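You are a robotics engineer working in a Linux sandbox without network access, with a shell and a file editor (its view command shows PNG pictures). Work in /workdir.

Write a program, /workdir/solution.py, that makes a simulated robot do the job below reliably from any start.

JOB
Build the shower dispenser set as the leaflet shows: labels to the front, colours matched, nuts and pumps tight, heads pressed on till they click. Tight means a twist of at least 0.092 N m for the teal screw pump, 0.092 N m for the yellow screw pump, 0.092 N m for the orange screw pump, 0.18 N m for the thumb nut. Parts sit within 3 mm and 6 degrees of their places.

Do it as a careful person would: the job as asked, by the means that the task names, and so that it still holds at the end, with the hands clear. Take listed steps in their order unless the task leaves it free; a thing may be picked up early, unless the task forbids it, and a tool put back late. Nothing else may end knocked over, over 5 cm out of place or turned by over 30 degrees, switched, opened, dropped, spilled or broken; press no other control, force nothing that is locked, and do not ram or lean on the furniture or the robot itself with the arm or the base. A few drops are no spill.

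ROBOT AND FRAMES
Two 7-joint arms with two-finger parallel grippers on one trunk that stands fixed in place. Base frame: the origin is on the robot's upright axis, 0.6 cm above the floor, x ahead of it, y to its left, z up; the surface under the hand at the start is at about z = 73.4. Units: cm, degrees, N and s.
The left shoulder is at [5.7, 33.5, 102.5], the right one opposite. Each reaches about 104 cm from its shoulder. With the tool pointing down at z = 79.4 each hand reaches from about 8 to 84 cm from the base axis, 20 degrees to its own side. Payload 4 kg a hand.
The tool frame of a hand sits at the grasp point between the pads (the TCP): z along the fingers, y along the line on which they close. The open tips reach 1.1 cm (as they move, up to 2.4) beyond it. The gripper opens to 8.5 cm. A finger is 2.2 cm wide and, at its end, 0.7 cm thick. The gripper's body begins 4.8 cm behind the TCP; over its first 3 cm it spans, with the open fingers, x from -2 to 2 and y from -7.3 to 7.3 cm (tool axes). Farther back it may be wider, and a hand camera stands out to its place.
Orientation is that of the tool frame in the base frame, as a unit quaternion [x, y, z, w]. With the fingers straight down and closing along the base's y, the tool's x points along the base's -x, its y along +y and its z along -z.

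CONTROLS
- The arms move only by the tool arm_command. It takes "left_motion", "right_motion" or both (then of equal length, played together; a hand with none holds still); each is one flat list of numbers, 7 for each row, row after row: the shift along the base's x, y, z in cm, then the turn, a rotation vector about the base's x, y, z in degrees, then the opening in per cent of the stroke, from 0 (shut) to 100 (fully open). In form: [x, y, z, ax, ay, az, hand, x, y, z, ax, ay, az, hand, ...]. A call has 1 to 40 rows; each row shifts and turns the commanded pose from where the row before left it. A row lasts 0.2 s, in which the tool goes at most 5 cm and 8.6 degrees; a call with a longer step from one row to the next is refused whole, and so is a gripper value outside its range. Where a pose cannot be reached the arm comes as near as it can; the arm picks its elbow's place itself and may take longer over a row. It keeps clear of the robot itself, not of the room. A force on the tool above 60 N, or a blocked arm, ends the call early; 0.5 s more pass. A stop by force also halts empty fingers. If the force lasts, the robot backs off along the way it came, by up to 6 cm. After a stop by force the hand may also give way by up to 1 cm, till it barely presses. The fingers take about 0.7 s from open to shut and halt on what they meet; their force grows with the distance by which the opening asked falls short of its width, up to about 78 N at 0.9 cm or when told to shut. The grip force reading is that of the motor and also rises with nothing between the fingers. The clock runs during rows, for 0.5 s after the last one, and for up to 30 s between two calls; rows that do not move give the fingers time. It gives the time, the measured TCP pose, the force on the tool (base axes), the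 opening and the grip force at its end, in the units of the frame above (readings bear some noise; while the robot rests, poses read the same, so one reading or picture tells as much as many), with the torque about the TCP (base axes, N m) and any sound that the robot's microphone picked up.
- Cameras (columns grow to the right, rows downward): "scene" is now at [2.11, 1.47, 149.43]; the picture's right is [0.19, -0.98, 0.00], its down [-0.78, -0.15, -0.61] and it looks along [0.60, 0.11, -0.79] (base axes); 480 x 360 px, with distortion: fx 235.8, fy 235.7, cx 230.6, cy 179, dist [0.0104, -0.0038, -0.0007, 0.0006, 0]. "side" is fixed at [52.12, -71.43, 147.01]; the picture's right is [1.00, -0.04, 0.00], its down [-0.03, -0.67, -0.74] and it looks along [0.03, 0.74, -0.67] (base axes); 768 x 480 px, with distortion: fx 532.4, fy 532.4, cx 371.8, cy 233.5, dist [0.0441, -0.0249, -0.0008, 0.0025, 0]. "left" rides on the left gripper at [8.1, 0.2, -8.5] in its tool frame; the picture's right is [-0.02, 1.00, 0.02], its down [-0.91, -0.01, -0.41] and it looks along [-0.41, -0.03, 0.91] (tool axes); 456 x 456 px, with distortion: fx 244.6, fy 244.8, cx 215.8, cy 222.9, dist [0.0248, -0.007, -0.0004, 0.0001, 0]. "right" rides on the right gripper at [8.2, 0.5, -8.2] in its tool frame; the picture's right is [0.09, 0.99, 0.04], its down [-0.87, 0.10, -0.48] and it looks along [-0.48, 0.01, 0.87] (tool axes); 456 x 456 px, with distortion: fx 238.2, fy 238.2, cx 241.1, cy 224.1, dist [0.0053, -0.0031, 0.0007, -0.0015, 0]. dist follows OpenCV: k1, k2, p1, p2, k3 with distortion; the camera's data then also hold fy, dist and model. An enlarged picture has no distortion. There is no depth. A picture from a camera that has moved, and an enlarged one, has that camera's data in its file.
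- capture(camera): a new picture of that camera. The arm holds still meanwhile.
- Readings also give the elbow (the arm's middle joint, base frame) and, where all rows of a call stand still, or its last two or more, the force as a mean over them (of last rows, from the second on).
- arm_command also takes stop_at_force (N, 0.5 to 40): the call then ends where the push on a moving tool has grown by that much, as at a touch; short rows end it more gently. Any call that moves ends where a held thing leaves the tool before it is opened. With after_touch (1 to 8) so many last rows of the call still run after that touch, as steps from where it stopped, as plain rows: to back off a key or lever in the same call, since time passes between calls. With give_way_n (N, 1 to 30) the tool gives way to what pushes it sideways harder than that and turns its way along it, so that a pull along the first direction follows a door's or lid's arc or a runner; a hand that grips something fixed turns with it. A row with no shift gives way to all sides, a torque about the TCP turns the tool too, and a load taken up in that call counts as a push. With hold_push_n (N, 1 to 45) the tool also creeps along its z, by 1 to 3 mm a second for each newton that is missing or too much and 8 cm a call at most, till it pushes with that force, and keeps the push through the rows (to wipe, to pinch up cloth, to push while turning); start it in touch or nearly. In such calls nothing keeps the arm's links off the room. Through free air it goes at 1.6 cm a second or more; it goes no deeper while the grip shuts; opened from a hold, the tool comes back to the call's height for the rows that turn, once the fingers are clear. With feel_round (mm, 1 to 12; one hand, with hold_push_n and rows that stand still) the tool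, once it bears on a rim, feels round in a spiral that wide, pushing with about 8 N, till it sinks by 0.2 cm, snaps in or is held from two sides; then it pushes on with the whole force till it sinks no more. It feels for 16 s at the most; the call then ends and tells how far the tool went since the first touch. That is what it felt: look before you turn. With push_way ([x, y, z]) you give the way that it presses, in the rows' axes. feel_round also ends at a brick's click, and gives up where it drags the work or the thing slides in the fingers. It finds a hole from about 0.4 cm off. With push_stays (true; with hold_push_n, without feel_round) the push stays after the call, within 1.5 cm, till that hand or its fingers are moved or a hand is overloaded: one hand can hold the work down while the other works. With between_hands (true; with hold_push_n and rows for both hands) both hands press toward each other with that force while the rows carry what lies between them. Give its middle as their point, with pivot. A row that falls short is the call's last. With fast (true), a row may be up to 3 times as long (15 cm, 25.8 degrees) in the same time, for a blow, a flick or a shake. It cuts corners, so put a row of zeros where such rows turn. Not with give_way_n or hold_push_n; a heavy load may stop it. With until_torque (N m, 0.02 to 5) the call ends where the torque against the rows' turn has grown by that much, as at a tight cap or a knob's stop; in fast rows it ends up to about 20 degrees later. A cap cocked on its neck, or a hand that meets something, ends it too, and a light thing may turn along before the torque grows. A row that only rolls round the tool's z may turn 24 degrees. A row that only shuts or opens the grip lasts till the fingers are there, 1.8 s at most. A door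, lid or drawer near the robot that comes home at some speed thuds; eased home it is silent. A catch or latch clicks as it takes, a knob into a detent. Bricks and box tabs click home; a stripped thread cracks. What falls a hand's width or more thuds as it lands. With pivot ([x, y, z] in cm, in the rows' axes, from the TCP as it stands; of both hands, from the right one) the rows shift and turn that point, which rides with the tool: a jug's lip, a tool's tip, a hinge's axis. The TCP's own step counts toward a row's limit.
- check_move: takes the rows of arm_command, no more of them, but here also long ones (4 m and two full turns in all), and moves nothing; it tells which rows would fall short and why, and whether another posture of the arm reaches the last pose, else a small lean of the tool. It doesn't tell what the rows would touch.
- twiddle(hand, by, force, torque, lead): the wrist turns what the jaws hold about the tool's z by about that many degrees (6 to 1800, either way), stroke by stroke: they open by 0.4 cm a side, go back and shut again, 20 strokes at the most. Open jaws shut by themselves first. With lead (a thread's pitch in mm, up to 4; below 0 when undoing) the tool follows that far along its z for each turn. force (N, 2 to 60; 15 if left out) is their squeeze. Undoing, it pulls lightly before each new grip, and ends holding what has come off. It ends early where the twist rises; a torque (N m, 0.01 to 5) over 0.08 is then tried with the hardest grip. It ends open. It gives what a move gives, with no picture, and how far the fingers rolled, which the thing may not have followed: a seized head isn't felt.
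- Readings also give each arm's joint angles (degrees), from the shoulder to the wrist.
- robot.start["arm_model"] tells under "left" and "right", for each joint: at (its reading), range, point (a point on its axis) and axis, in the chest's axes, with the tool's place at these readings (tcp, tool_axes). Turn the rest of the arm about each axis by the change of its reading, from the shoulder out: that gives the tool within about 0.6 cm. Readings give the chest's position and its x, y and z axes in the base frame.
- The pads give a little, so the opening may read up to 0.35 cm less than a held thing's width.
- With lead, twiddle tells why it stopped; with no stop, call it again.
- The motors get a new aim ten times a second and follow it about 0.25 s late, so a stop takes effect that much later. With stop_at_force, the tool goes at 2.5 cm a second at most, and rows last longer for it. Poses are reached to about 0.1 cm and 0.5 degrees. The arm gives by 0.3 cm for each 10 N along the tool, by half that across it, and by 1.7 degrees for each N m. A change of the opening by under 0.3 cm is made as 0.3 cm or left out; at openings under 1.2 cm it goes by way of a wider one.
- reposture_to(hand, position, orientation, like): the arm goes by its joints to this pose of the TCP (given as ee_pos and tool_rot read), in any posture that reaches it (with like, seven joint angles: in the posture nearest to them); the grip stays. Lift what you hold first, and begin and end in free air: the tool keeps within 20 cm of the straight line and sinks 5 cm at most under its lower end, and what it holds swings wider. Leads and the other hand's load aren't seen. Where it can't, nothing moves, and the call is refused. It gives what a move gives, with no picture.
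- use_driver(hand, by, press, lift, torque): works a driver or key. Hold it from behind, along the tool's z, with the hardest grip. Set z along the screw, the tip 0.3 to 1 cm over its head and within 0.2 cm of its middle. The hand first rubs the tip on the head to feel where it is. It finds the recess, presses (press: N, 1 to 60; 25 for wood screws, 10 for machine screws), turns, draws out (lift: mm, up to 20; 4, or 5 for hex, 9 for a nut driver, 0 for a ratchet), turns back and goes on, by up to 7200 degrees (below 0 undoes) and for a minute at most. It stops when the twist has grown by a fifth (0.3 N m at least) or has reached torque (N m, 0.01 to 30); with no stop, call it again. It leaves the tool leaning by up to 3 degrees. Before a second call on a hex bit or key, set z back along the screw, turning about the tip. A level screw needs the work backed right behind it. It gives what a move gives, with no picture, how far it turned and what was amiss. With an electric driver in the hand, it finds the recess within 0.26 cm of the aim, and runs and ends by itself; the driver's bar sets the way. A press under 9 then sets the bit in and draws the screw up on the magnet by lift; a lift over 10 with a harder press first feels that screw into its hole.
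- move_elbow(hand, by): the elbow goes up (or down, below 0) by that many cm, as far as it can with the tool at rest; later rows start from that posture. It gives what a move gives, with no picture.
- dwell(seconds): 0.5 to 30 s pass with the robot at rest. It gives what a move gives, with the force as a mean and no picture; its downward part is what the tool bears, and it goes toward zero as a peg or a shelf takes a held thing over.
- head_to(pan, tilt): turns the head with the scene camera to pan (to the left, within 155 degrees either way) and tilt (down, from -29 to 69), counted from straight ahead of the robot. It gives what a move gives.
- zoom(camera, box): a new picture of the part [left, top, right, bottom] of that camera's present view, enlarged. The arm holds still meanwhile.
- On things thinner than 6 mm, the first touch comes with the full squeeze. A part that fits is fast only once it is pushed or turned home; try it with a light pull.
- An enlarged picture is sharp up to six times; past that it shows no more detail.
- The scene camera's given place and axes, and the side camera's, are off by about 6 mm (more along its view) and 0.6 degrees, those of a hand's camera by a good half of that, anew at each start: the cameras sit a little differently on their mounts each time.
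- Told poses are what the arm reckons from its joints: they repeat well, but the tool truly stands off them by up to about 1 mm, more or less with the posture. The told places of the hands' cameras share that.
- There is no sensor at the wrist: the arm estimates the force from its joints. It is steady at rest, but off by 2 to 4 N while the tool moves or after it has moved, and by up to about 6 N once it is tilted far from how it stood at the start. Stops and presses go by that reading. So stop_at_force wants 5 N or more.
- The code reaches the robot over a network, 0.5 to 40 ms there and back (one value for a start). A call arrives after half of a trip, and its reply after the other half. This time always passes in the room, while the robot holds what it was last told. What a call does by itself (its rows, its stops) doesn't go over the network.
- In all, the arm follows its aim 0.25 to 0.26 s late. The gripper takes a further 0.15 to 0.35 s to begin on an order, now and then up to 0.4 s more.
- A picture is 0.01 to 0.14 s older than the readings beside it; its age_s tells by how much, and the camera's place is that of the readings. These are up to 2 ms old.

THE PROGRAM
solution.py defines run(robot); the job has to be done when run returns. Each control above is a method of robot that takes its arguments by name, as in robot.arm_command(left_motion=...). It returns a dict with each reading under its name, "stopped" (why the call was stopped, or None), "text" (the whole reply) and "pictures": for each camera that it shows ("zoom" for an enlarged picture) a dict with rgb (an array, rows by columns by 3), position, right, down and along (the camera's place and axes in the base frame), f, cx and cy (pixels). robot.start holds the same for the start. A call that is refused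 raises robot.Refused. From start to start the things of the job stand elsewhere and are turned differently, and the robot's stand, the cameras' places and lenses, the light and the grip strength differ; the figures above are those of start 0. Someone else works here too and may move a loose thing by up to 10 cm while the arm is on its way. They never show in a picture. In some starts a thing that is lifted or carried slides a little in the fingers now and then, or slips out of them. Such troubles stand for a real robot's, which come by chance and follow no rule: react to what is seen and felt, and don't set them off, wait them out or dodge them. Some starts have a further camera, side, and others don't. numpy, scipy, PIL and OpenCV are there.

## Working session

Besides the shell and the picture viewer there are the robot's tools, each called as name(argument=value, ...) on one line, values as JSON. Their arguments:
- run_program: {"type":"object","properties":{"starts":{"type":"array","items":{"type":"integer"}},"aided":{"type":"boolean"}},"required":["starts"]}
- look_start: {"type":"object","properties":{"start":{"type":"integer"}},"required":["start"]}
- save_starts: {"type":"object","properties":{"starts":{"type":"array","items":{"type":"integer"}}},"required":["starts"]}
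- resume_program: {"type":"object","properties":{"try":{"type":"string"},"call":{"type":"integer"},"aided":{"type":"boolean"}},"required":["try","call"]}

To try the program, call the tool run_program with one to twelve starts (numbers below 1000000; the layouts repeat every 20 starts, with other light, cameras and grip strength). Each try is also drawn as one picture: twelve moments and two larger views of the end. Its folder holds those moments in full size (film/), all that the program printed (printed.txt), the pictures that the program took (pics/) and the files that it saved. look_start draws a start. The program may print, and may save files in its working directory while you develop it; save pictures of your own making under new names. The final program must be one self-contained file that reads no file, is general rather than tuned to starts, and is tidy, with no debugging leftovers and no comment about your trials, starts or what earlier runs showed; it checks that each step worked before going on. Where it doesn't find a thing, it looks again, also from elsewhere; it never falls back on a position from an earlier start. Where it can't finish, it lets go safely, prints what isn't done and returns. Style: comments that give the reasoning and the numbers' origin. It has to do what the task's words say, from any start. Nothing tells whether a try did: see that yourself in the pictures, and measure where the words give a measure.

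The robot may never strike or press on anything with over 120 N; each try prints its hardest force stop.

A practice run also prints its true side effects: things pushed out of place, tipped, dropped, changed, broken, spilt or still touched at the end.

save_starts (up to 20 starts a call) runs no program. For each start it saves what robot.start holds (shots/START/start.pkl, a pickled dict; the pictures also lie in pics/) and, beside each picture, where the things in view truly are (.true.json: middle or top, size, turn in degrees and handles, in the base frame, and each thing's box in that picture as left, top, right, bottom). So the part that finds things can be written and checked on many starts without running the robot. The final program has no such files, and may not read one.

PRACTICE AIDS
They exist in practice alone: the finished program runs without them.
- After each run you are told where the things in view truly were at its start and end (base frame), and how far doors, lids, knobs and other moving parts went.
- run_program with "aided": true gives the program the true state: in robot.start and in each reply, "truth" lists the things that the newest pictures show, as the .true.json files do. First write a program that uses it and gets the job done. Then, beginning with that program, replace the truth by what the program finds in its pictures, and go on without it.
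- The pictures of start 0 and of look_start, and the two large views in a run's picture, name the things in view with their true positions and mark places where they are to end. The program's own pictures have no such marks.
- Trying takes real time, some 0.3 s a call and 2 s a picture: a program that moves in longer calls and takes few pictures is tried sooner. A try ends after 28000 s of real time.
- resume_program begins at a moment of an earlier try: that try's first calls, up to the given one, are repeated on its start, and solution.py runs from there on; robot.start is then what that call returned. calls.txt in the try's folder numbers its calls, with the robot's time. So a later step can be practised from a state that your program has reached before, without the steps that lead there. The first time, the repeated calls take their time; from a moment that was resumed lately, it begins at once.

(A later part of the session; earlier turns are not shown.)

```bash
cd /workdir && cat src/h_job.py
```

```text
# ---------------------------------------------------------------- the job

class Job(Lookout):
    def __init__(self, robot):
        super().__init__(robot)
        self.last_seen = np.array([50.0, 0, 0])

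    def pick(self, part, grasp):
        bench, arm = self.bench, grasp.arm
        hold = part.body.pose.inv() @ grasp.tool
        self.travel(arm, bench.cruising(arm, grasp.tool))
        if arm.opening < STROKE:
            arm.grip(STROKE)
        self.look(arm, part, 2.0, 12)
        tool = part.body.pose @ hold
        over = part.body.corners[:, 2].max() + 0.4 - lowest_tip(tool, grasp.width)
        arm.move(arm.drawn_in(tool.raised(over + 0.5)))
        self.look(arm, part, 0.5, 3)
        tool = bench.off_table(part.body.pose @ hold, grasp.width)
        arm.grip(grasp.width + FINGER_ROOM)
        arm.settle(arm.drawn_in(tool.raised(over)), 0.1)
        # The force reading drifts while the arm moves, so a first stop may be a false one.
        if not (arm.feel_to(tool, 0.5) or arm.feel_to(tool, 0.2)):
            if arm.pose.p[2] - tool.p[2] > 0.35:
                raise Setback("a finger met something on the way down")
            tool = tool.at_height(arm.pose.p[2] + 0.1)
        arm.settle(tool, 0.06)
        arm.grip(0)
        if abs(arm.width - grasp.width) > min(0.3, 0.7 * grasp.width):
            raise Setback("the fingers did not close on it squarely")
        arm.load, arm.source, part.body = part.body.at(arm.pose.inv() @ part.body.pose), part.body.pose, None
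        if not arm.feel_to(arm.pose.raised(part.kind.lift), 0.5, 15):
            self.let_go(arm, part)
            raise Setback("it did not come up")

    def see_load(self, arm, kind):
        """See how the part sits in the fingers now. Returns whether it was seen."""
        load, spin = arm.load, 2 * bool(kind.period)
        view = self.view_of(arm, load, arm.pose(load.around(0.8))).from_tool()
        still, share = align(load, [view], [0.2, 0.2, 0.05, 1, 2, spin, 0], [0, 0, 1.5])
        # Between the pads it can slide two ways and pitch. One picture tells that less exactly, so it has to be evident.
        slid, slid_share = best_of(align(still, [view], [far, 0.1, far, 1, 16 * far, spin, 0], [0, 0, 1.5]) for far in (0.5, 1.3))
        if max(share, slid_share) > 0.3:
            arm.load = slid if slid_share > share + 0.08 else still
        return max(share, slid_share) > 0.3

    def see_stand(self, arm, kind, seat):
        """See exactly where the stand is from the hand that is about to put something into it.

        The parts in it have some play; an enlarged view of the seat makes the one that matters count the most.
        """
        stand, radius = self.bench.stand, abs(kind.shape.corners[:, 0]).max() + 1.5
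        near_seat = stand(seat.p + lattice((-radius, radius), (-radius, radius), (-1.5, 1.5)))
        views = [self.view_of(arm, stand), self.view_of(arm, stand, near_seat)]
        still, share = align(stand, views, [0.3, 0.3, 0, 0, 0, 0, 0])
        moved, moved_share = align(stand, views, [2, 2, 0, 0, 0, 8, 0], stand(seat.p))
        if max(share, moved_share) < 0.3:
            raise Setback("the stand has moved")
        self.bench.stand = moved if moved_share > share + 0.06 else still

    def seat_pose(self, seat):
        stand = self.bench.stand
        return Pose(stand(seat.p), stand.pose.R @ seat.R)

    def let_go(self, arm, part, by=0.9):
        part.body, arm.load = arm.load.at(arm.pose @ arm.load.pose), None
        arm.grip(max(arm.width + by, 1.3))

    def withdraw(self, arm, body):
        rise = body.corners[:, 2].max() + 1.2 - lowest_tip(arm.pose, arm.width)
        arm.feel_to(arm.drawn_in(arm.pose.raised(rise)), 0.5, 15)

    def set_down(self, arm, part, place):
        def aim():
            return self.bench.off_table(place @ arm.load.pose.inv(), arm.width)

        self.travel(arm, aim().raised(part.kind.lift + 1))
        self.see_load(arm, part.kind)
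        arm.move(aim().raised(part.kind.lift - 0.5), step=1)
        arm.settle(aim().raised(part.kind.lift - 0.5))
        arm.feel_to(aim().raised(0.05), 0.15, 8)
        self.let_go(arm, part, 1.5)
        self.withdraw(arm, part.body)
        part.body = part.body.at(place)

    def fetch(self, part, seats):
        """Take up the part so that it can go into one of the seats, setting it down on the way if need be."""
        bench, kind = self.bench, part.kind
        for _ in range(6):
            level, goals = upset(part.body.pose) * (kind is not PUMP), [self.seat_pose(seat) for seat in seats]
            if level or (kind is FLASK and not self.read_label(part)):
                grasp = bench.plan_move(part, bench.free_places(part, max(level - 1, 0)), kind.lift)
            else:
                grasp = bench.plan_move(part, goals, kind.entry, kind.drop)
            self.pick(part, grasp)
            if grasp.goal in goals:
                return grasp.arm, seats[goals.index(grasp.goal)]
            self.set_down(grasp.arm, part, grasp.goal)
        raise Setback("it does not come to lie so that it can be put in")

    def aim(self, arm, seat):
        """The tool pose that has the load in its seat."""
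        return self.seat_pose(seat) @ arm.load.pose.inv()

    def insert(self, arm, part, seat):
        kind, above = part.kind, seat.raised(part.kind.entry + 0.4)
        self.travel(arm, self.aim(arm, above).raised(1.1))
        for _ in range(2):
            if not self.see_load(arm, kind):
                raise Setback("it has shifted too far in the fingers")
            self.see_stand(arm, kind, seat)
            arm.move(self.aim(arm, above), step=1)
            arm.settle(self.aim(arm, above))
            if self.press_on(arm, self.aim(arm, seat)) if kind is HEAD else self.lower(arm, kind, seat.raised(kind.drop)):
                self.let_go(arm, part, 0.5 if kind is GRID else 0.9)
                part.body, part.turned = part.body.at(self.seat_pose(seat)), 0.0
                return
            arm.feel_to(arm.pose.at_height(self.aim(arm, above).p[2] + 1.1), 0.5, 20)
        raise Setback("it does not go in")

    def lower(self, arm, kind, seat):
        """Feel the part down into its seat; where it lands on a rim, try a little to each side. Returns whether it is in."""
        if kind is PUMP and arm.feel_to(self.aim(arm, seat).raised(1.8), 0.5):
            arm.settle(self.aim(arm, seat).raised(1.8))
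        # The seats leave about 0.1 cm of play, and the aim is good to about as much.
        nudges = [np.zeros(3)] * 2 + [0.13 * heading(angle) for angle in (0, 180, 120, 300, 240, 60)]
        for k, nudge in enumerate(nudges):
            if k == 1:
                self.see_load(arm, kind)
            aim = self.aim(arm, seat).moved(nudge)
            if k > 1:
                arm.settle(aim.at_height(arm.pose.p[2] + 0.2))
            # A screw part is set right down on its thread.
            arm.feel_to(aim.raised(-0.3 if kind.lead else 0.03), 0.12, 9 if k else 6)
            if arm.pose.p[2] - aim.p[2] < 0.25:
                return True
        return False

    def press_on(self, arm, aim):
        """Press a head onto its stem. Returns whether it clicked."""
        arm.feel_to(aim, 0.1, 5)
        start, sent, clicked = arm.pose.p, np.zeros(3), False
        # A push fit takes up to 36 N, and the reading may be 6 N off. The arm gives by about 0.7 cm for each 10 N.
        while not clicked and arm.reading("contact_force")[2] < 44 and sent[2] > -6:
            shift = np.r_[aim.p[:2] - arm.pose.p[:2], -0.4]
            reply = arm.send([np.r_[shift, 0, 0, 0] / 2] * 2)
            sent, clicked = sent + shift, "snap" in reply.get("heard", "")
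            if reply["stopped"]:
                return clicked
        arm.send([np.r_[arm.pose.p - start - sent, 0, 0, 0] / 5] * 5)
        return clicked

    def screw(self, part, at_hand):
        """Turn the part home in strokes. Returns the arm that did it."""
        kind, home = part.kind, part.body.pose
        travel, needed = part.body.size * kind.drop, 360 * kind.drop / kind.lead
        grasp, stroke = self.bench.plan_screwing(part, at_hand)
        arm, leaning = grasp.arm, grasp.tool.tilt < 179

        def height(turned):
            return travel * max(0, 1 - turned / needed)

        start = grasp.tool.raised(height(part.turned))
        if arm is at_hand and not leaning and arm.pose.tilt > 177:
            arm.move(start)
        else:
            if at_hand:
                self.withdraw(at_hand, part.body.at(home.raised(travel)))
            self.travel(arm, arm.drawn_in(start.at_height(part.body.corners[:, 2].max() + 3.7)))
            arm.grip(grasp.width + 1.2)
            if not (arm.feel_to(start) or arm.feel_to(start)):
                raise Setback("a finger met something on the way down")
        while part.turned < needed + 1080:
            arm.settle(grasp.tool.raised(height(part.turned)), 0.06, 2)
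            arm.grip(grasp.width - 0.35)
            axis = home.p if leaning else arm.pose.p
            went, brisk = 0.0, min(stroke, needed - 100 - part.turned)
            if brisk > 5:
                went = -arm.swivel(axis, -brisk, height(part.turned + brisk) - height(part.turned), until_torque=0.5)
            if part.turned + went < needed - 110 or went > stroke - 40:
                arm.grip(grasp.width + 0.8)
                twist = 0.0
            else:
                more, twist = self.nip_up(arm, axis, stroke - went, grasp.width)
                went += more
            part.turned += went
            if twist > kind.tight + 0.1:
                return arm
            arm.swivel(axis, went)
        raise Setback("it does not get tight")

    def nip_up(self, arm, axis, room, width):
        """Turn on slowly till the twist rises, and let go. Returns the angle turned and the twist that was borne.

        The hand presses down meanwhile, or the stand would turn on the table. The twist's reading is
        off by up to 0.3 N m after each move but steady at rest, so its drop on letting go is the true twist.
        """
        press = np.array([0, 0, -0.6, 0, 0, 0])     # about 9 N
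        arm.send([press])
        idle = arm.reading("moment")[2]
        went = -arm.swivel(axis, 15 - room, pace=10, until_torque=0.3)
        if arm.link.now["stopped"]:                 # a stop also takes the press off
            arm.send([press])
        arm.grip(0)
        for _ in range(6):
            went -= arm.swivel(axis, -2.5)
            if arm.reading("moment")[2] - idle > 0.5:
                break
        borne = arm.reading("moment")[2]
        arm.grip(width + 0.8)
        twist = borne - arm.reading("moment")[2]
        arm.send([-press])
        return went, twist

    def sits(self, part, place, slack=0.0):
        """Whether the part is in its seat, within what the job allows, or no more than `slack` above it."""
        seat, pose = self.seat_pose(Pose(place)), part.body.pose
        off = pose.p - seat.p
        return norm(off[:2]) < 0.3 and -0.3 < off[2] < 0.28 + slack and angle_between(seat, pose, part.kind.period) < 6

    def check(self, arm, part, place):
        """Look at the part and the stand from two sides, or from three if in doubt."""
        bench, seat = self.bench, self.bench.stand.pose.inv() @ part.body.pose
        seat.p = np.array(place)
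        arm.move(bench.cruising(arm, arm.pose))
        arm.grip(STROKE)
        options = [pose for _, pose in self.viewpoints(part.body.pose.p, (12, 7, 2), [arm])]
        front = bench.stand.pose.R[:, 1] * -0.4 * (part.kind is FLASK)
        wide, close = [], []
        for _ in range(3):
            wide.append(self.view_of(arm, bench.stand, bench.stand.around(0.5)))
            close.append(self.view_of(arm, part.body, part.body.around(1.0)))
            if len(close) > 1:
                self.refit_stand(wide)
                part.body, share = align(part.body.at(self.seat_pose(seat)), close,
                                         [0.4, 0.4, 0.6, 3, 3, 4 * bool(part.kind.period), 0])
                if part.kind is FLASK:
                    votes = sum(self.label_votes(part, view) for view in close)
                    if votes[0] < -0.2 or votes[1:].max() > max(0.2, votes[0]):
                        raise Setback("its label is not at the front")
                if share > 0.35 and self.sits(part, place):
                    return
            if len(close) < 3 and options:
                def merit(pose):
                    eye = pose(arm.mount.p)
                    return (min(12, *(norm(eye - view.pose.p) for view in close)) + front @ eye
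                            - abs(arm.roll(pose) - arm.roll_now) / 100)
                self.travel(arm, max(options, key=merit))
        raise Setback("it does not sit right")

    def install(self, part, place):
        kind, arm = part.kind, None
        if part.body is None or part in self.doubtful:
            self.find(part, self.last_seen)
        self.last_seen = part.body.pose.p
        in_place = self.sits(part, place, kind.drop * bool(kind.lead))
        if in_place and kind is FLASK:
            in_place = self.read_label(part) and abs(wrap(part.body.pose.yaw - self.bench.stand.pose.yaw)) < 45
        if in_place:
            part.body = part.body.at(self.seat_pose(Pose(place)))
        else:
            period = 360 if kind is FLASK else kind.period or 30
            arm, seat = self.fetch(part, [upright(place, yaw) for yaw in range(0, 360, period)])
            self.insert(arm, part, seat)
        self.last_seen = part.body.pose.p
        if kind.lead:
            arm = self.screw(part, arm)
        if arm:
            self.withdraw(arm, part.body)
        self.check(arm or next(self.go_round(part.body.pose.p, (7, 12), np.zeros(3))), part, place)
        stand = self.bench.stand
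        self.bench.stand = Body(stand.shape.holding(kind.shape, np.array(place)), stand.pose, stand.size)
        self.bench.things.remove(part)

    def steps(self):
        """The parts and their places on the stand, in the leaflet's order."""
        row = list(zip(self.order, (-PITCH, 0, PITCH)))
        return [("drip dish", (0, DISH_Y, PLATE)), ("bamboo grid", (0, DISH_Y, PLATE + DISH_FLOOR)),
                *((f"{colour} flask", (x, ROW_Y, PLATE)) for colour, x in row),
                ("lock bar", (0, ROW_Y, BAR_SEAT)),
                ("first thumb nut", (-POST_X, ROW_Y, BAR_SEAT + BAR_THICK)),
                ("second thumb nut", (POST_X, ROW_Y, BAR_SEAT + BAR_THICK)),
                *((f"{colour} pump", (x, ROW_Y, PUMP_SEAT)) for colour, x in row),
                *((f"{colour} head", (x, ROW_Y, HEAD_SEAT)) for colour, x in row)]

    def clear_hands(self, part):
        """Put back what is held, and lift the open fingers out of whatever they are at."""
        for arm in self.arms:
            if arm.load is not None:
                self.set_down(arm, part, arm.source)
            if arm.opening < min(arm.width + 0.3, STROKE):
                arm.grip(max(arm.width + 0.8, 1.3))
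            if arm.pose.p[2] < self.bench.table + HEADROOM:
                arm.feel_to(arm.drawn_in(arm.pose.raised(3)), 0.5, 25)

    def persist(self, part, place):
        """Install the part; after a setback, take stock of the table and try again."""
        for attempt in range(7):
            try:
                if attempt:
                    self.clear_hands(part)
                    self.doubtful.add(part)
                    self.survey()
                return self.install(part, place)
            except Setback as setback:
                print(f"{part.name}: {setback}")
                if isinstance(setback, Slip):
                    self.last_seen = setback.place
        raise Setback(f"the {part.name} could not be fitted")
```

```bash
cd /workdir && cat src/f_plan.py src/e_find.py
```

```text
# ---------------------------------------------------------------- the parts and the bench

@dataclasses.dataclass(eq=False)
class Kind:
    """How a kind of thing lies about, and is taken and put in; lengths are in its own frame."""
    shape: Shape
    period: float           # degrees after which its outline is the same again; 0 if it is round
    lies: tuple = ()        # rotation vectors: the ways in which it can rest, other than upright
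    perch: float = 0.0      # how high over the table its lowest point is, as it is laid out
    holds: tuple = ()       # ways to grip it: point between the pads, tool yaws, width, height of the finger tips, cost
    entry: float = 0.0      # how far it travels down after it first meets its seat
    lift: float = 2.0       # how far it has to go straight up when it is taken
    drop: float = 0.0       # how far above its seat it is let go
    lead: float = 0.0       # of its thread, which begins `drop` above the seat
    tight: float = 0.0      # the twist that the job asks for, N m


ENDWISE, ANY_WAY = (0, 180), range(0, 360, 15)
# A flat part that lies on its face is raised on end, a little past upright, and tips onto its feet from there.
FLIPS = ((0, 80, 0), (0, -80, 0), (0, 180, 0))

STAND = Kind(stand_shape(), 360)
RACK = Kind(rack_shape(), 180)
LEAFLET = Kind(leaflet_shape(), 360)
CARTON = Kind(carton_shape(), 360, ((0, 90, 0), (0, -90, 0), (-90, 0, 0)))
# No finger fits between the dish and the pockets, so the dish is held by its front wall.
DISH = Kind(dish_shape(), 180, FLIPS, entry=0.4,
            holds=(*(((0, y, 0.95), ENDWISE, 0.29, 0.52, 0) for y in (-1.985, 1.985)),
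                   *(((x, 0, 0.7), ENDWISE, 4.24, 0.2, 2) for x in (-7, 7))))
# The grid ends nearly flush in the dish, whose walls guide it over the last few millimetres.
GRID = Kind(grid_shape(), 180, FLIPS, entry=1.0, drop=0.5,
            holds=tuple(((x, 0, 1.05), ENDWISE, 3.44, 0.72, abs(x) / 2) for x in (0, -6.7, 6.7)))
FLASK = Kind(flask_shape(), 90, ((90, 0, 0),), entry=2.6, lift=3.0,
             holds=(((0, 0, 7.3), (0, 90, 180, 270), 4.4, 6.0, 0), ((0, 0, 10.0), ANY_WAY, 2.33, 9.15, 1.5)))
# The bar is held where the finger tips can pass between two flasks.
BAR = Kind(bar_shape(), 180, perch=1.4, entry=1.9,
           holds=tuple(((x, 0, 0.25), ENDWISE, 3.84, -0.25, 0) for x in (-PITCH / 2, PITCH / 2)))
NUT = Kind(nut_shape(), 0, ((90, 0, 0),), entry=1.05, drop=0.6, lead=0.1, tight=0.18,
           holds=(((0, 0, 0.7), ANY_WAY, 2.38, 0.2, 0),))
PUMP = Kind(pump_shape(), 0, ((82, 0, 0),), RACK_TOP - TUBE, entry=TUBE + 1.3, lift=TUBE + 1.0, drop=0.75, lead=0.3,
            tight=0.092, holds=(((0, 0, 0.9), ANY_WAY, 2.86, 0.25, 0),))
# A head on its side rests on the tip of its spout, which then dips by 13 degrees; it is gripped from back to tip.
HEAD = Kind(head_shape(), 360, (*(turn_of(turn((13, 0, 0)) @ turn((0, y, 0))) for y in (90, -90)), (0, 180, 0)), entry=0.9,
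            holds=(((0, 0, 1.0), (90, 270, 70, 110, 250, 290), 2.1, 0.25, 0),
                   ((0, -1.08, 1.3), (13, -13, 167, 193), 4.3, 0.25, 3)))

FINGER_ROOM = 2.0       # cm by which the fingers are opened wider than what they are to take
HEADROOM = 17.5         # cm over the table: the finished set, the tallest loose thing, is about 15 cm high


@dataclasses.dataclass(eq=False)
class Thing:
    name: str
    kind: Kind
    paint: str
    body: Body = None       # None while it is in a hand or lost
    turned: float = 0.0     # degrees by which it has been screwed on


@dataclasses.dataclass
class Grasp:
    arm: Arm
    tool: Pose
    width: float
    cost: float = 0.0
    goal: Pose = None


def upset(pose):
    """0 for a thing that stands upright, 1 on its side, 2 on its head."""
    return int(np.searchsorted([25, 135], pose.tilt))


def pinch_pose(point, yaw, lean, depth, width):
    """The tool pose that has the point between the pads and the lowest finger corner `depth` under it.

    The tool leans about its closing line; a pad's corners have a radius of 0.5 cm, 0.6 cm off its middle.
    """
    axes = tool_pose(point, yaw, -lean * heading(yaw + 90))
    fingers, sine, cosine = axes.R[:, 2], abs(np.sin(np.radians(lean))), np.cos(np.radians(lean))
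    if cosine < 0.49:       # from the side or from below: only a fallen thing is taken so
        return axes.moved((1.0 - tip_reach(width)) * fingers)
    beyond = (depth - 0.6 * sine - 0.5 * (1 - cosine)) / cosine
    return axes.moved((beyond - tip_reach(width)) * fingers + 0.6 * fingers * [1, 1, 0])


def lowest_tip(tool, width):
    across, closing, along = np.moveaxis(abs(tool.R[..., 2, :]), -1, 0)
    return tool.p[..., 2] - (tip_reach(width) - 0.5) * along - 0.6 * across - 0.5 - (width / 2 + 0.7) * closing


@functools.cache
def holds_of(kind, size):
    """All ways to grip a part: tool poses in its frame, widths and costs."""
    ways = [(pinch_pose(size * np.array(point), yaw, lean, size * (point[2] - tips), size * width), size * width, cost)
            for point, yaws, width, tips, cost in kind.holds for yaw in yaws for lean in np.arange(-180, 180, 7.5)]
    tools, widths, costs = zip(*ways)
    return stacked(tools), np.array(widths), np.array(costs, float)


def strain(arm, tools, rise):
    """A cost that grows as the tool leans or comes near the arm's limits, here or `rise` higher; infinite beyond them."""
    lean, askew = 180 - tools.tilt, abs(tools.R[..., 2, 1])
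    slack = np.minimum(arm.slack(tools), arm.slack(tools.raised(rise)))
    cost = (0.5 * (lean > 1) + lean / 20 + 8 * askew + np.maximum(0, 3 - slack) / 6
            + np.maximum(0, abs(arm.roll(tools) - 180) - 110) / 40)
    return np.where(arm.can_reach(tools) & arm.can_reach(tools.raised(rise)) & (lean < 63) & (askew < 0.6), cost, np.inf)


class Bench:
    """Where everything is believed to be, and what that leaves free for the arms."""

    def __init__(self, arms, things):
        self.arms, self.things = arms, things
        self.table = 74.0       # its height: about as stated, till the stand has been measured
        self.top = None         # an outline within which there surely is table
        self.stand = None       # with the solids of all that has been built into it

    def bodies(self, but=None):
        known = [self.stand, *(thing.body for thing in self.things)]
        return [body for body in known if body is not None and body is not but]

    def clearance(self, tools, width, load=None, but=None):
        """For each tool pose, the least gap (5 cm at most) of the hand and its load to the things around."""
        balls = hand_balls(round(width, 1))
        if load is not None:
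            edges = load.shape.samples[::8]
            balls = np.vstack([balls, np.column_stack([load(edges[:, :3]), abs(edges[:, 9])])])
        centres = np.array([tool(balls[:, :3]) for tool in tools])
        radii = np.broadcast_to(balls[:, 3], centres.shape[:2])
        # Only the finger tips and the load may come near the table.
        gaps = np.where(radii > 0.8, centres[..., 2] - radii - self.table, 5.0)
        for body in self.bodies(but):
            corners = body.corners
            near = np.maximum(corners.min(0) - centres, centres - corners.max(0)).max(2) < radii + 5
            if near.any():
                gaps[near] = np.minimum(gaps[near], body.distance(centres[near]) - radii[near])
        return np.minimum(gaps.min(1), 5.0)

    def cruising(self, arm, pose, extra=0.0):
        """The pose raised till the fingers and their load pass over every loose thing."""
        hang = 2.6 if arm.load is None else max(2.6, pose.p[2] - pose(arm.load.corners)[:, 2].min())
        return arm.drawn_in(pose.at_height(max(pose.p[2], self.table + HEADROOM + hang + extra)))

    def route(self, arm, end):
        """Poses that take the arm up, across and down to the end pose, with as much room as can be had."""
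        start, best = arm.pose, (-np.inf, None)
        for extra, detour in sorted(itertools.product((0, 5, 10, 16), (0, -10, 10, -20)), key=lambda o: o[0] + abs(o[1])):
            first, last = self.cruising(arm, start, extra), self.cruising(arm, end, extra)
            way = [first, last, end]
            if detour:
                across = list(arm.legs(way))[1]
                middle = across[len(across) // 2]
                way.insert(1, middle.moved(detour * heading(bearing(arm.wrist(middle)))))
            way = [b for a, b in zip([start] + way, way) if norm(step_between(a, b)) > 0.01] or [end]
            path = stacked([pose for leg in arm.legs(way, 2.5) for pose in leg])
            gaps = self.clearance(path, arm.width, arm.load)
            wanted = np.minimum(2.5, np.minimum(gaps[0] + norm(path.p - start.p) / 8, gaps[-1] + norm(path.p - end.p) / 8))
            room = min((gaps - wanted).min(), arm.slack(path).min())
            if room > -0.6:
                return way
            if gaps.min() > min(0.5, gaps[0] - 0.1, gaps[-1] - 0.1):
                best = max(best, (room, way), key=lambda option: option[0])
        if best[1] is None:
            raise Setback(f"the {arm.side} arm has no free way")
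        return best[1]

    def off_table(self, tools, widths):
        """The tool poses, raised where the finger tips would scrape the table."""
        return tools.raised(np.maximum(0, self.table + 0.12 - lowest_tip(tools, widths)))

    def cramping(self, tool, width, rise, but):
        """A cost for lack of room round a grasp and on the way up from it; infinite if there is none."""
        gaps = self.clearance([tool.raised(by) for by in (0, 1.3, 1.3 + rise / 2, 1.3 + rise)], width, but=but)
        # At the grasp itself the tips are always close over whatever the part rests on.
        return np.inf if gaps.min() < 0.02 else max(0, 1.5 - gaps[1:].min())

    def plan(self, part, pose, goals, entry, drop=0.0):
        """The easiest grasp with which one arm can take the part from the pose to one of the goals, or None."""
        kind, body = part.kind, part.body
        holds, widths, costs = holds_of(kind, body.size)
        tools = self.off_table(pose @ holds, widths)
        taking = costs + np.array([strain(arm, tools, kind.lift + 1) for arm in self.arms])
        usable = np.isfinite(taking).any(0)
        tools, widths, taking = tools[usable], widths[usable], taking[:, usable]
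        ends = stacked(goals)[None] @ (pose.inv() @ tools)[:, None]
        totals = taking[..., None] + np.array([strain(arm, ends, entry + 1.5) for arm in self.arms])

        @functools.cache
        def cramping_to_take(k):
            balls = hand_balls(round(widths[k], 1))
            gaps = body.at(pose).distance(tools[k](balls[:, :3])) - balls[:, 3]
            if gaps[balls[:, 3] > 0.8].min() < 0.1:     # the part itself is in the hand's way
                return np.inf
            return 2 * self.cramping(tools[k], widths[k] + FINGER_ROOM, 7, body)

        best = Grasp(None, None, 0, np.inf)
        for a, k, g in zip(*np.unravel_index(np.argsort(totals, None, "stable")[:3000], totals.shape)):
            if totals[a, k, g] >= best.cost - 0.1:
                break
            cost = totals[a, k, g] + cramping_to_take(k)
            if cost < best.cost - 0.1:
                cost += self.cramping(ends[k, g].raised(drop), widths[k] + 0.3, entry, body)
                if cost < best.cost:
                    best = Grasp(self.arms[a], tools[k], widths[k], cost, goals[g])
        return best if best.arm else None

    def free_places(self, part, level):
        """Poses, upset to this level, in which the part could be set down: at a few roomy spots within easy reach."""
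        spots = lattice(range(100), range(-60, 80), [self.table + 0.5])
        room = np.array([cv2.pointPolygonTest(self.top, spot[:2].tolist(), True) + 1 for spot in spots])
        for body in self.bodies(part.body):
            room = np.minimum(room, body.distance(spots))

        def room_at(points):
            return sample(room.reshape(100, -1), points[:, 1::-1] + [60, 0]).min()

        above = Pose(spots + 20 * UP, np.broadcast_to(FINGERS_DOWN, (len(spots), 3, 3)))
        merit = np.minimum(room, 7) + np.clip(np.min([arm.slack(above) for arm in self.arms], 0), -20, 6) / 3
        merit[room < 2.5] = -np.inf
        lies = [lie for lie in map(turn, ((0, 0, 0), *part.kind.lies)) if upset(Pose(R=lie)) == level]
        places = []
        for _ in range(8):
            spot = spots[merit.argmax()]
            merit[norm(spots - spot) < 8] = -np.inf
            for lie, yaw in itertools.product(lies, range(0, 360, 30)):
                body = part.body.at(Pose(R=turn(yaw * UP) @ lie))
                body = body.at(body.pose.moved(spot - body.corners.mean(0))).put_on(self.table)
                if room_at(body(body.shape.samples[:, :3])) > 1.5:
                    places.append(body.pose)
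        return places

    def plan_move(self, part, goals, entry, drop=0.0):
        """The next move toward one of the goals: straight there or, if that is hard, to a free place first."""
        best = self.plan(part, part.body.pose, goals, entry, drop)
        level = upset(part.body.pose)
        # A pump cannot stand on the table.
        if (best is None or best.cost > 5 + 6 * level) and (part.kind is not PUMP or level):
            for place in self.free_places(part, level):
                first = self.plan(part, part.body.pose, [place], 1.0)
                if first and (best is None or first.cost + 3 < best.cost):
                    second = self.plan(part, place, goals, entry, drop)
                    first.cost += 3 + (second.cost if second else np.inf)
                    if first.cost < (best.cost if best else np.inf):
                        best = first
        if best is None:
            raise Setback("neither arm can take it there")
        return best

    def plan_screwing(self, part, at_hand):
        """The grasp at the start of a stroke round the part's axis, and the stroke's angle."""
        body, (point, _, width, tips, _) = part.body, part.kind.holds[0]
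        axis, width, options = body.pose.p + body.size * point[2] * UP, body.size * width, []
        for lean, arm in itertools.product((0, -4, -8, -12, -17, -23), self.arms):
            behind = bearing(axis - arm.shoulder)
            tools = [pinch_pose(axis, behind + roll, lean, body.size * (point[2] - tips), width) for roll in range(310, 49, -10)]
            good = (self.clearance(tools, width + 1.0, but=body) > 0.1) & arm.can_reach(stacked(tools).raised(2))
            for is_good, run in itertools.groupby(zip(good, tools), key=lambda pair: pair[0]):
                run = [tool for _, tool in run]
                if is_good and len(run) > 4:
                    cost = bool(lean) + abs(lean) / 10 + 30 / len(run) + 0.5 * (arm is not at_hand)
                    options.append((Grasp(arm, run[0], width, cost + max(0, 1 - arm.slack(run[0]))), 10 * (len(run) - 1)))
        if not options:
            raise Setback("neither arm has room to turn it")
        return min(options, key=lambda option: option[0].cost)


# ---------------------------------------------------------------- finding things

TABLE_RGB = np.array([0.76, 0.72, 0.61])
# Lowest and highest hue, saturation and value, once the picture is scaled to give the table that colour.
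PAINTS = {
    "teal": ((140, 0.24, 0.2), (215, 2, 2)),
    "yellow": ((44, 0.36, 0.35), (85, 2, 2)),
    "orange": ((5, 0.47, 0.4), (42, 2, 2)),
    "brass": ((25, 0.42, 0.25), (60, 2, 0.8)),
    "wood": ((28, 0.29, 0.45), (56, 0.57, 2)),
    "purple": ((235, 0.15, 0.1), (335, 2, 2)),
    "black": ((-99, -1, 0.08), (999, 0.3, 0.46)),
    "grey": ((-99, -1, 0.5), (999, 0.17, 2)),
    "white": ((-99, -1, 0.68), (999, 0.15, 2)),
}
PAINT_BLEND = np.array([12, 0.06, 0.12])    # the widths over which a paint fades out at those limits


class Paints(dict):
    """For each paint, a map of how much each pixel looks like it (0 to 1).

    Every camera has its own colour cast, so colours are judged against that of the bare table.
    """

    def __init__(self, rgb, table_rgb):
        super().__init__()
        scaled = (rgb * TABLE_RGB / np.maximum(table_rgb, 1)).astype(np.float32)
        self.hsv = cv2.cvtColor(cv2.GaussianBlur(scaled, (0, 0), 1.0), cv2.COLOR_RGB2HSV)

    def __missing__(self, paint):
        low, high = PAINTS[paint]
        inside = np.minimum(self.hsv - low, high - self.hsv) / PAINT_BLEND
        self[paint] = np.clip(inside + 0.5, 0, 1).prod(2).astype(np.float32)
        return self[paint]


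def median_colour(views, points):
    return np.median(np.vstack([sample(view.rgb, view.project(points))[view.shows(points)] for view in views]), 0)


def painted(view, paint, points):
    """How much the view shows the paint at each of these points; 0 where it doesn't show the point."""
    return sample(view.paints[paint], view.project(points)) * view.shows(points)


def rated(body, views, doubt, paint):
    """The body fitted to the views, and a score: the share of its edges found, less where its paint is missing."""
    body, share = align(body, views, doubt, paint=paint)
    return body, share * np.sqrt(max(painted(view, paint, body(body.shape.core)).mean() for view in views))


def likeliest(guesses, count, period):
    """The best few of these pairs of score and pose, none of them close to a better one."""
    poses = []
    for score, pose in sorted(guesses, key=lambda guess: -guess[0]):
        if len(poses) == count or score < 0.3:
            break
        if all(norm(pose.p - other.p) > 3 or angle_between(pose, other, period) > 25 for other in poses):
            poses.append(pose)
    return poses


def level_guesses(body, span, paint, view, area):
    """Scores and poses of the body, shifted over the area and turned by up to `span`, wherever its paint shows."""
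    radius = norm((body.corners - body.middle)[:, :2]).max()
    step = np.clip(radius / 10, 0.4, 2.0)
    spots = lattice(*(np.arange(low, high, step) for low, high in area), [body.middle[2]])
    nearby = cv2.dilate(view.paints[paint], np.ones((9, 9), np.uint8), iterations=1 + int(2 * step))
    spots = spots[sample(nearby, view.project(spots)) > 0.5]
    spots = spots[view.shows(spots)]
    tiles = np.round(spots[:, :2] / 20) @ [1, 1000]      # within 20 cm a thing looks much the same
    for tile, yaw in itertools.product(np.unique(tiles), np.arange(0, span or 1, np.degrees(1.5 * step / radius))):
        places = spots[tiles == tile]
        pose = body.pose.turned(yaw * UP, body.middle).moved(places.mean(0) - body.middle)
        changes = np.pad(places - places.mean(0), ((0, 0), (0, 4)))
        scores = match(body.at(pose), view.behind([]), changes, pose.p, 0.6 * step, paint, most=80)
        for k in np.argsort(-scores)[:40]:
            yield scores[k], pose.moved(changes[k, :3])


def painted_spot(paint, views, place):
    """The middle of the largest lump of space near the place that the views agree to have this paint, or None."""
    across, heights = np.arange(-12, 12.1, 0.5), np.arange(0.5, 15, 0.5)
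    cells = place + lattice(across, across, heights)
    shown = sum(view.shows(cells) for view in views)
    coloured = sum(painted(view, paint, cells) > 0.4 for view in views)
    lumps, count = ndimage.label(((coloured == shown) & (shown > 1)).reshape(len(across), len(across), -1))
    return cells[lumps.ravel() == 1 + np.bincount(lumps.ravel())[1:].argmax()].mean(0) if count else None


def tumbled_guesses(body, lies, paint, views, middle):
    """Scores and poses of the body about this middle: in its usual lies, and turned any way."""
    turns = [turn(yaw * UP) @ lie for lie in lies for yaw in range(0, 360, 12)]
    changes = np.random.default_rng(0).uniform(-1, 1, (80, 7)) * [1.2, 1.2, 2, 0, 0, 0, 0]
    blur = 0.08 * norm(body.corners - body.middle).max()
    for R in [*turns, *Rotation.random(400, 0).as_matrix()]:
        guess = body.at(Pose(middle - body.at(Pose(R=R)).middle, R))
        scores = np.mean([match(guess, view.behind([]), changes, middle, blur, paint, most=60) for view in views], 0)
        yield scores.max(), guess.pose.moved(changes[scores.argmax(), :3])
```

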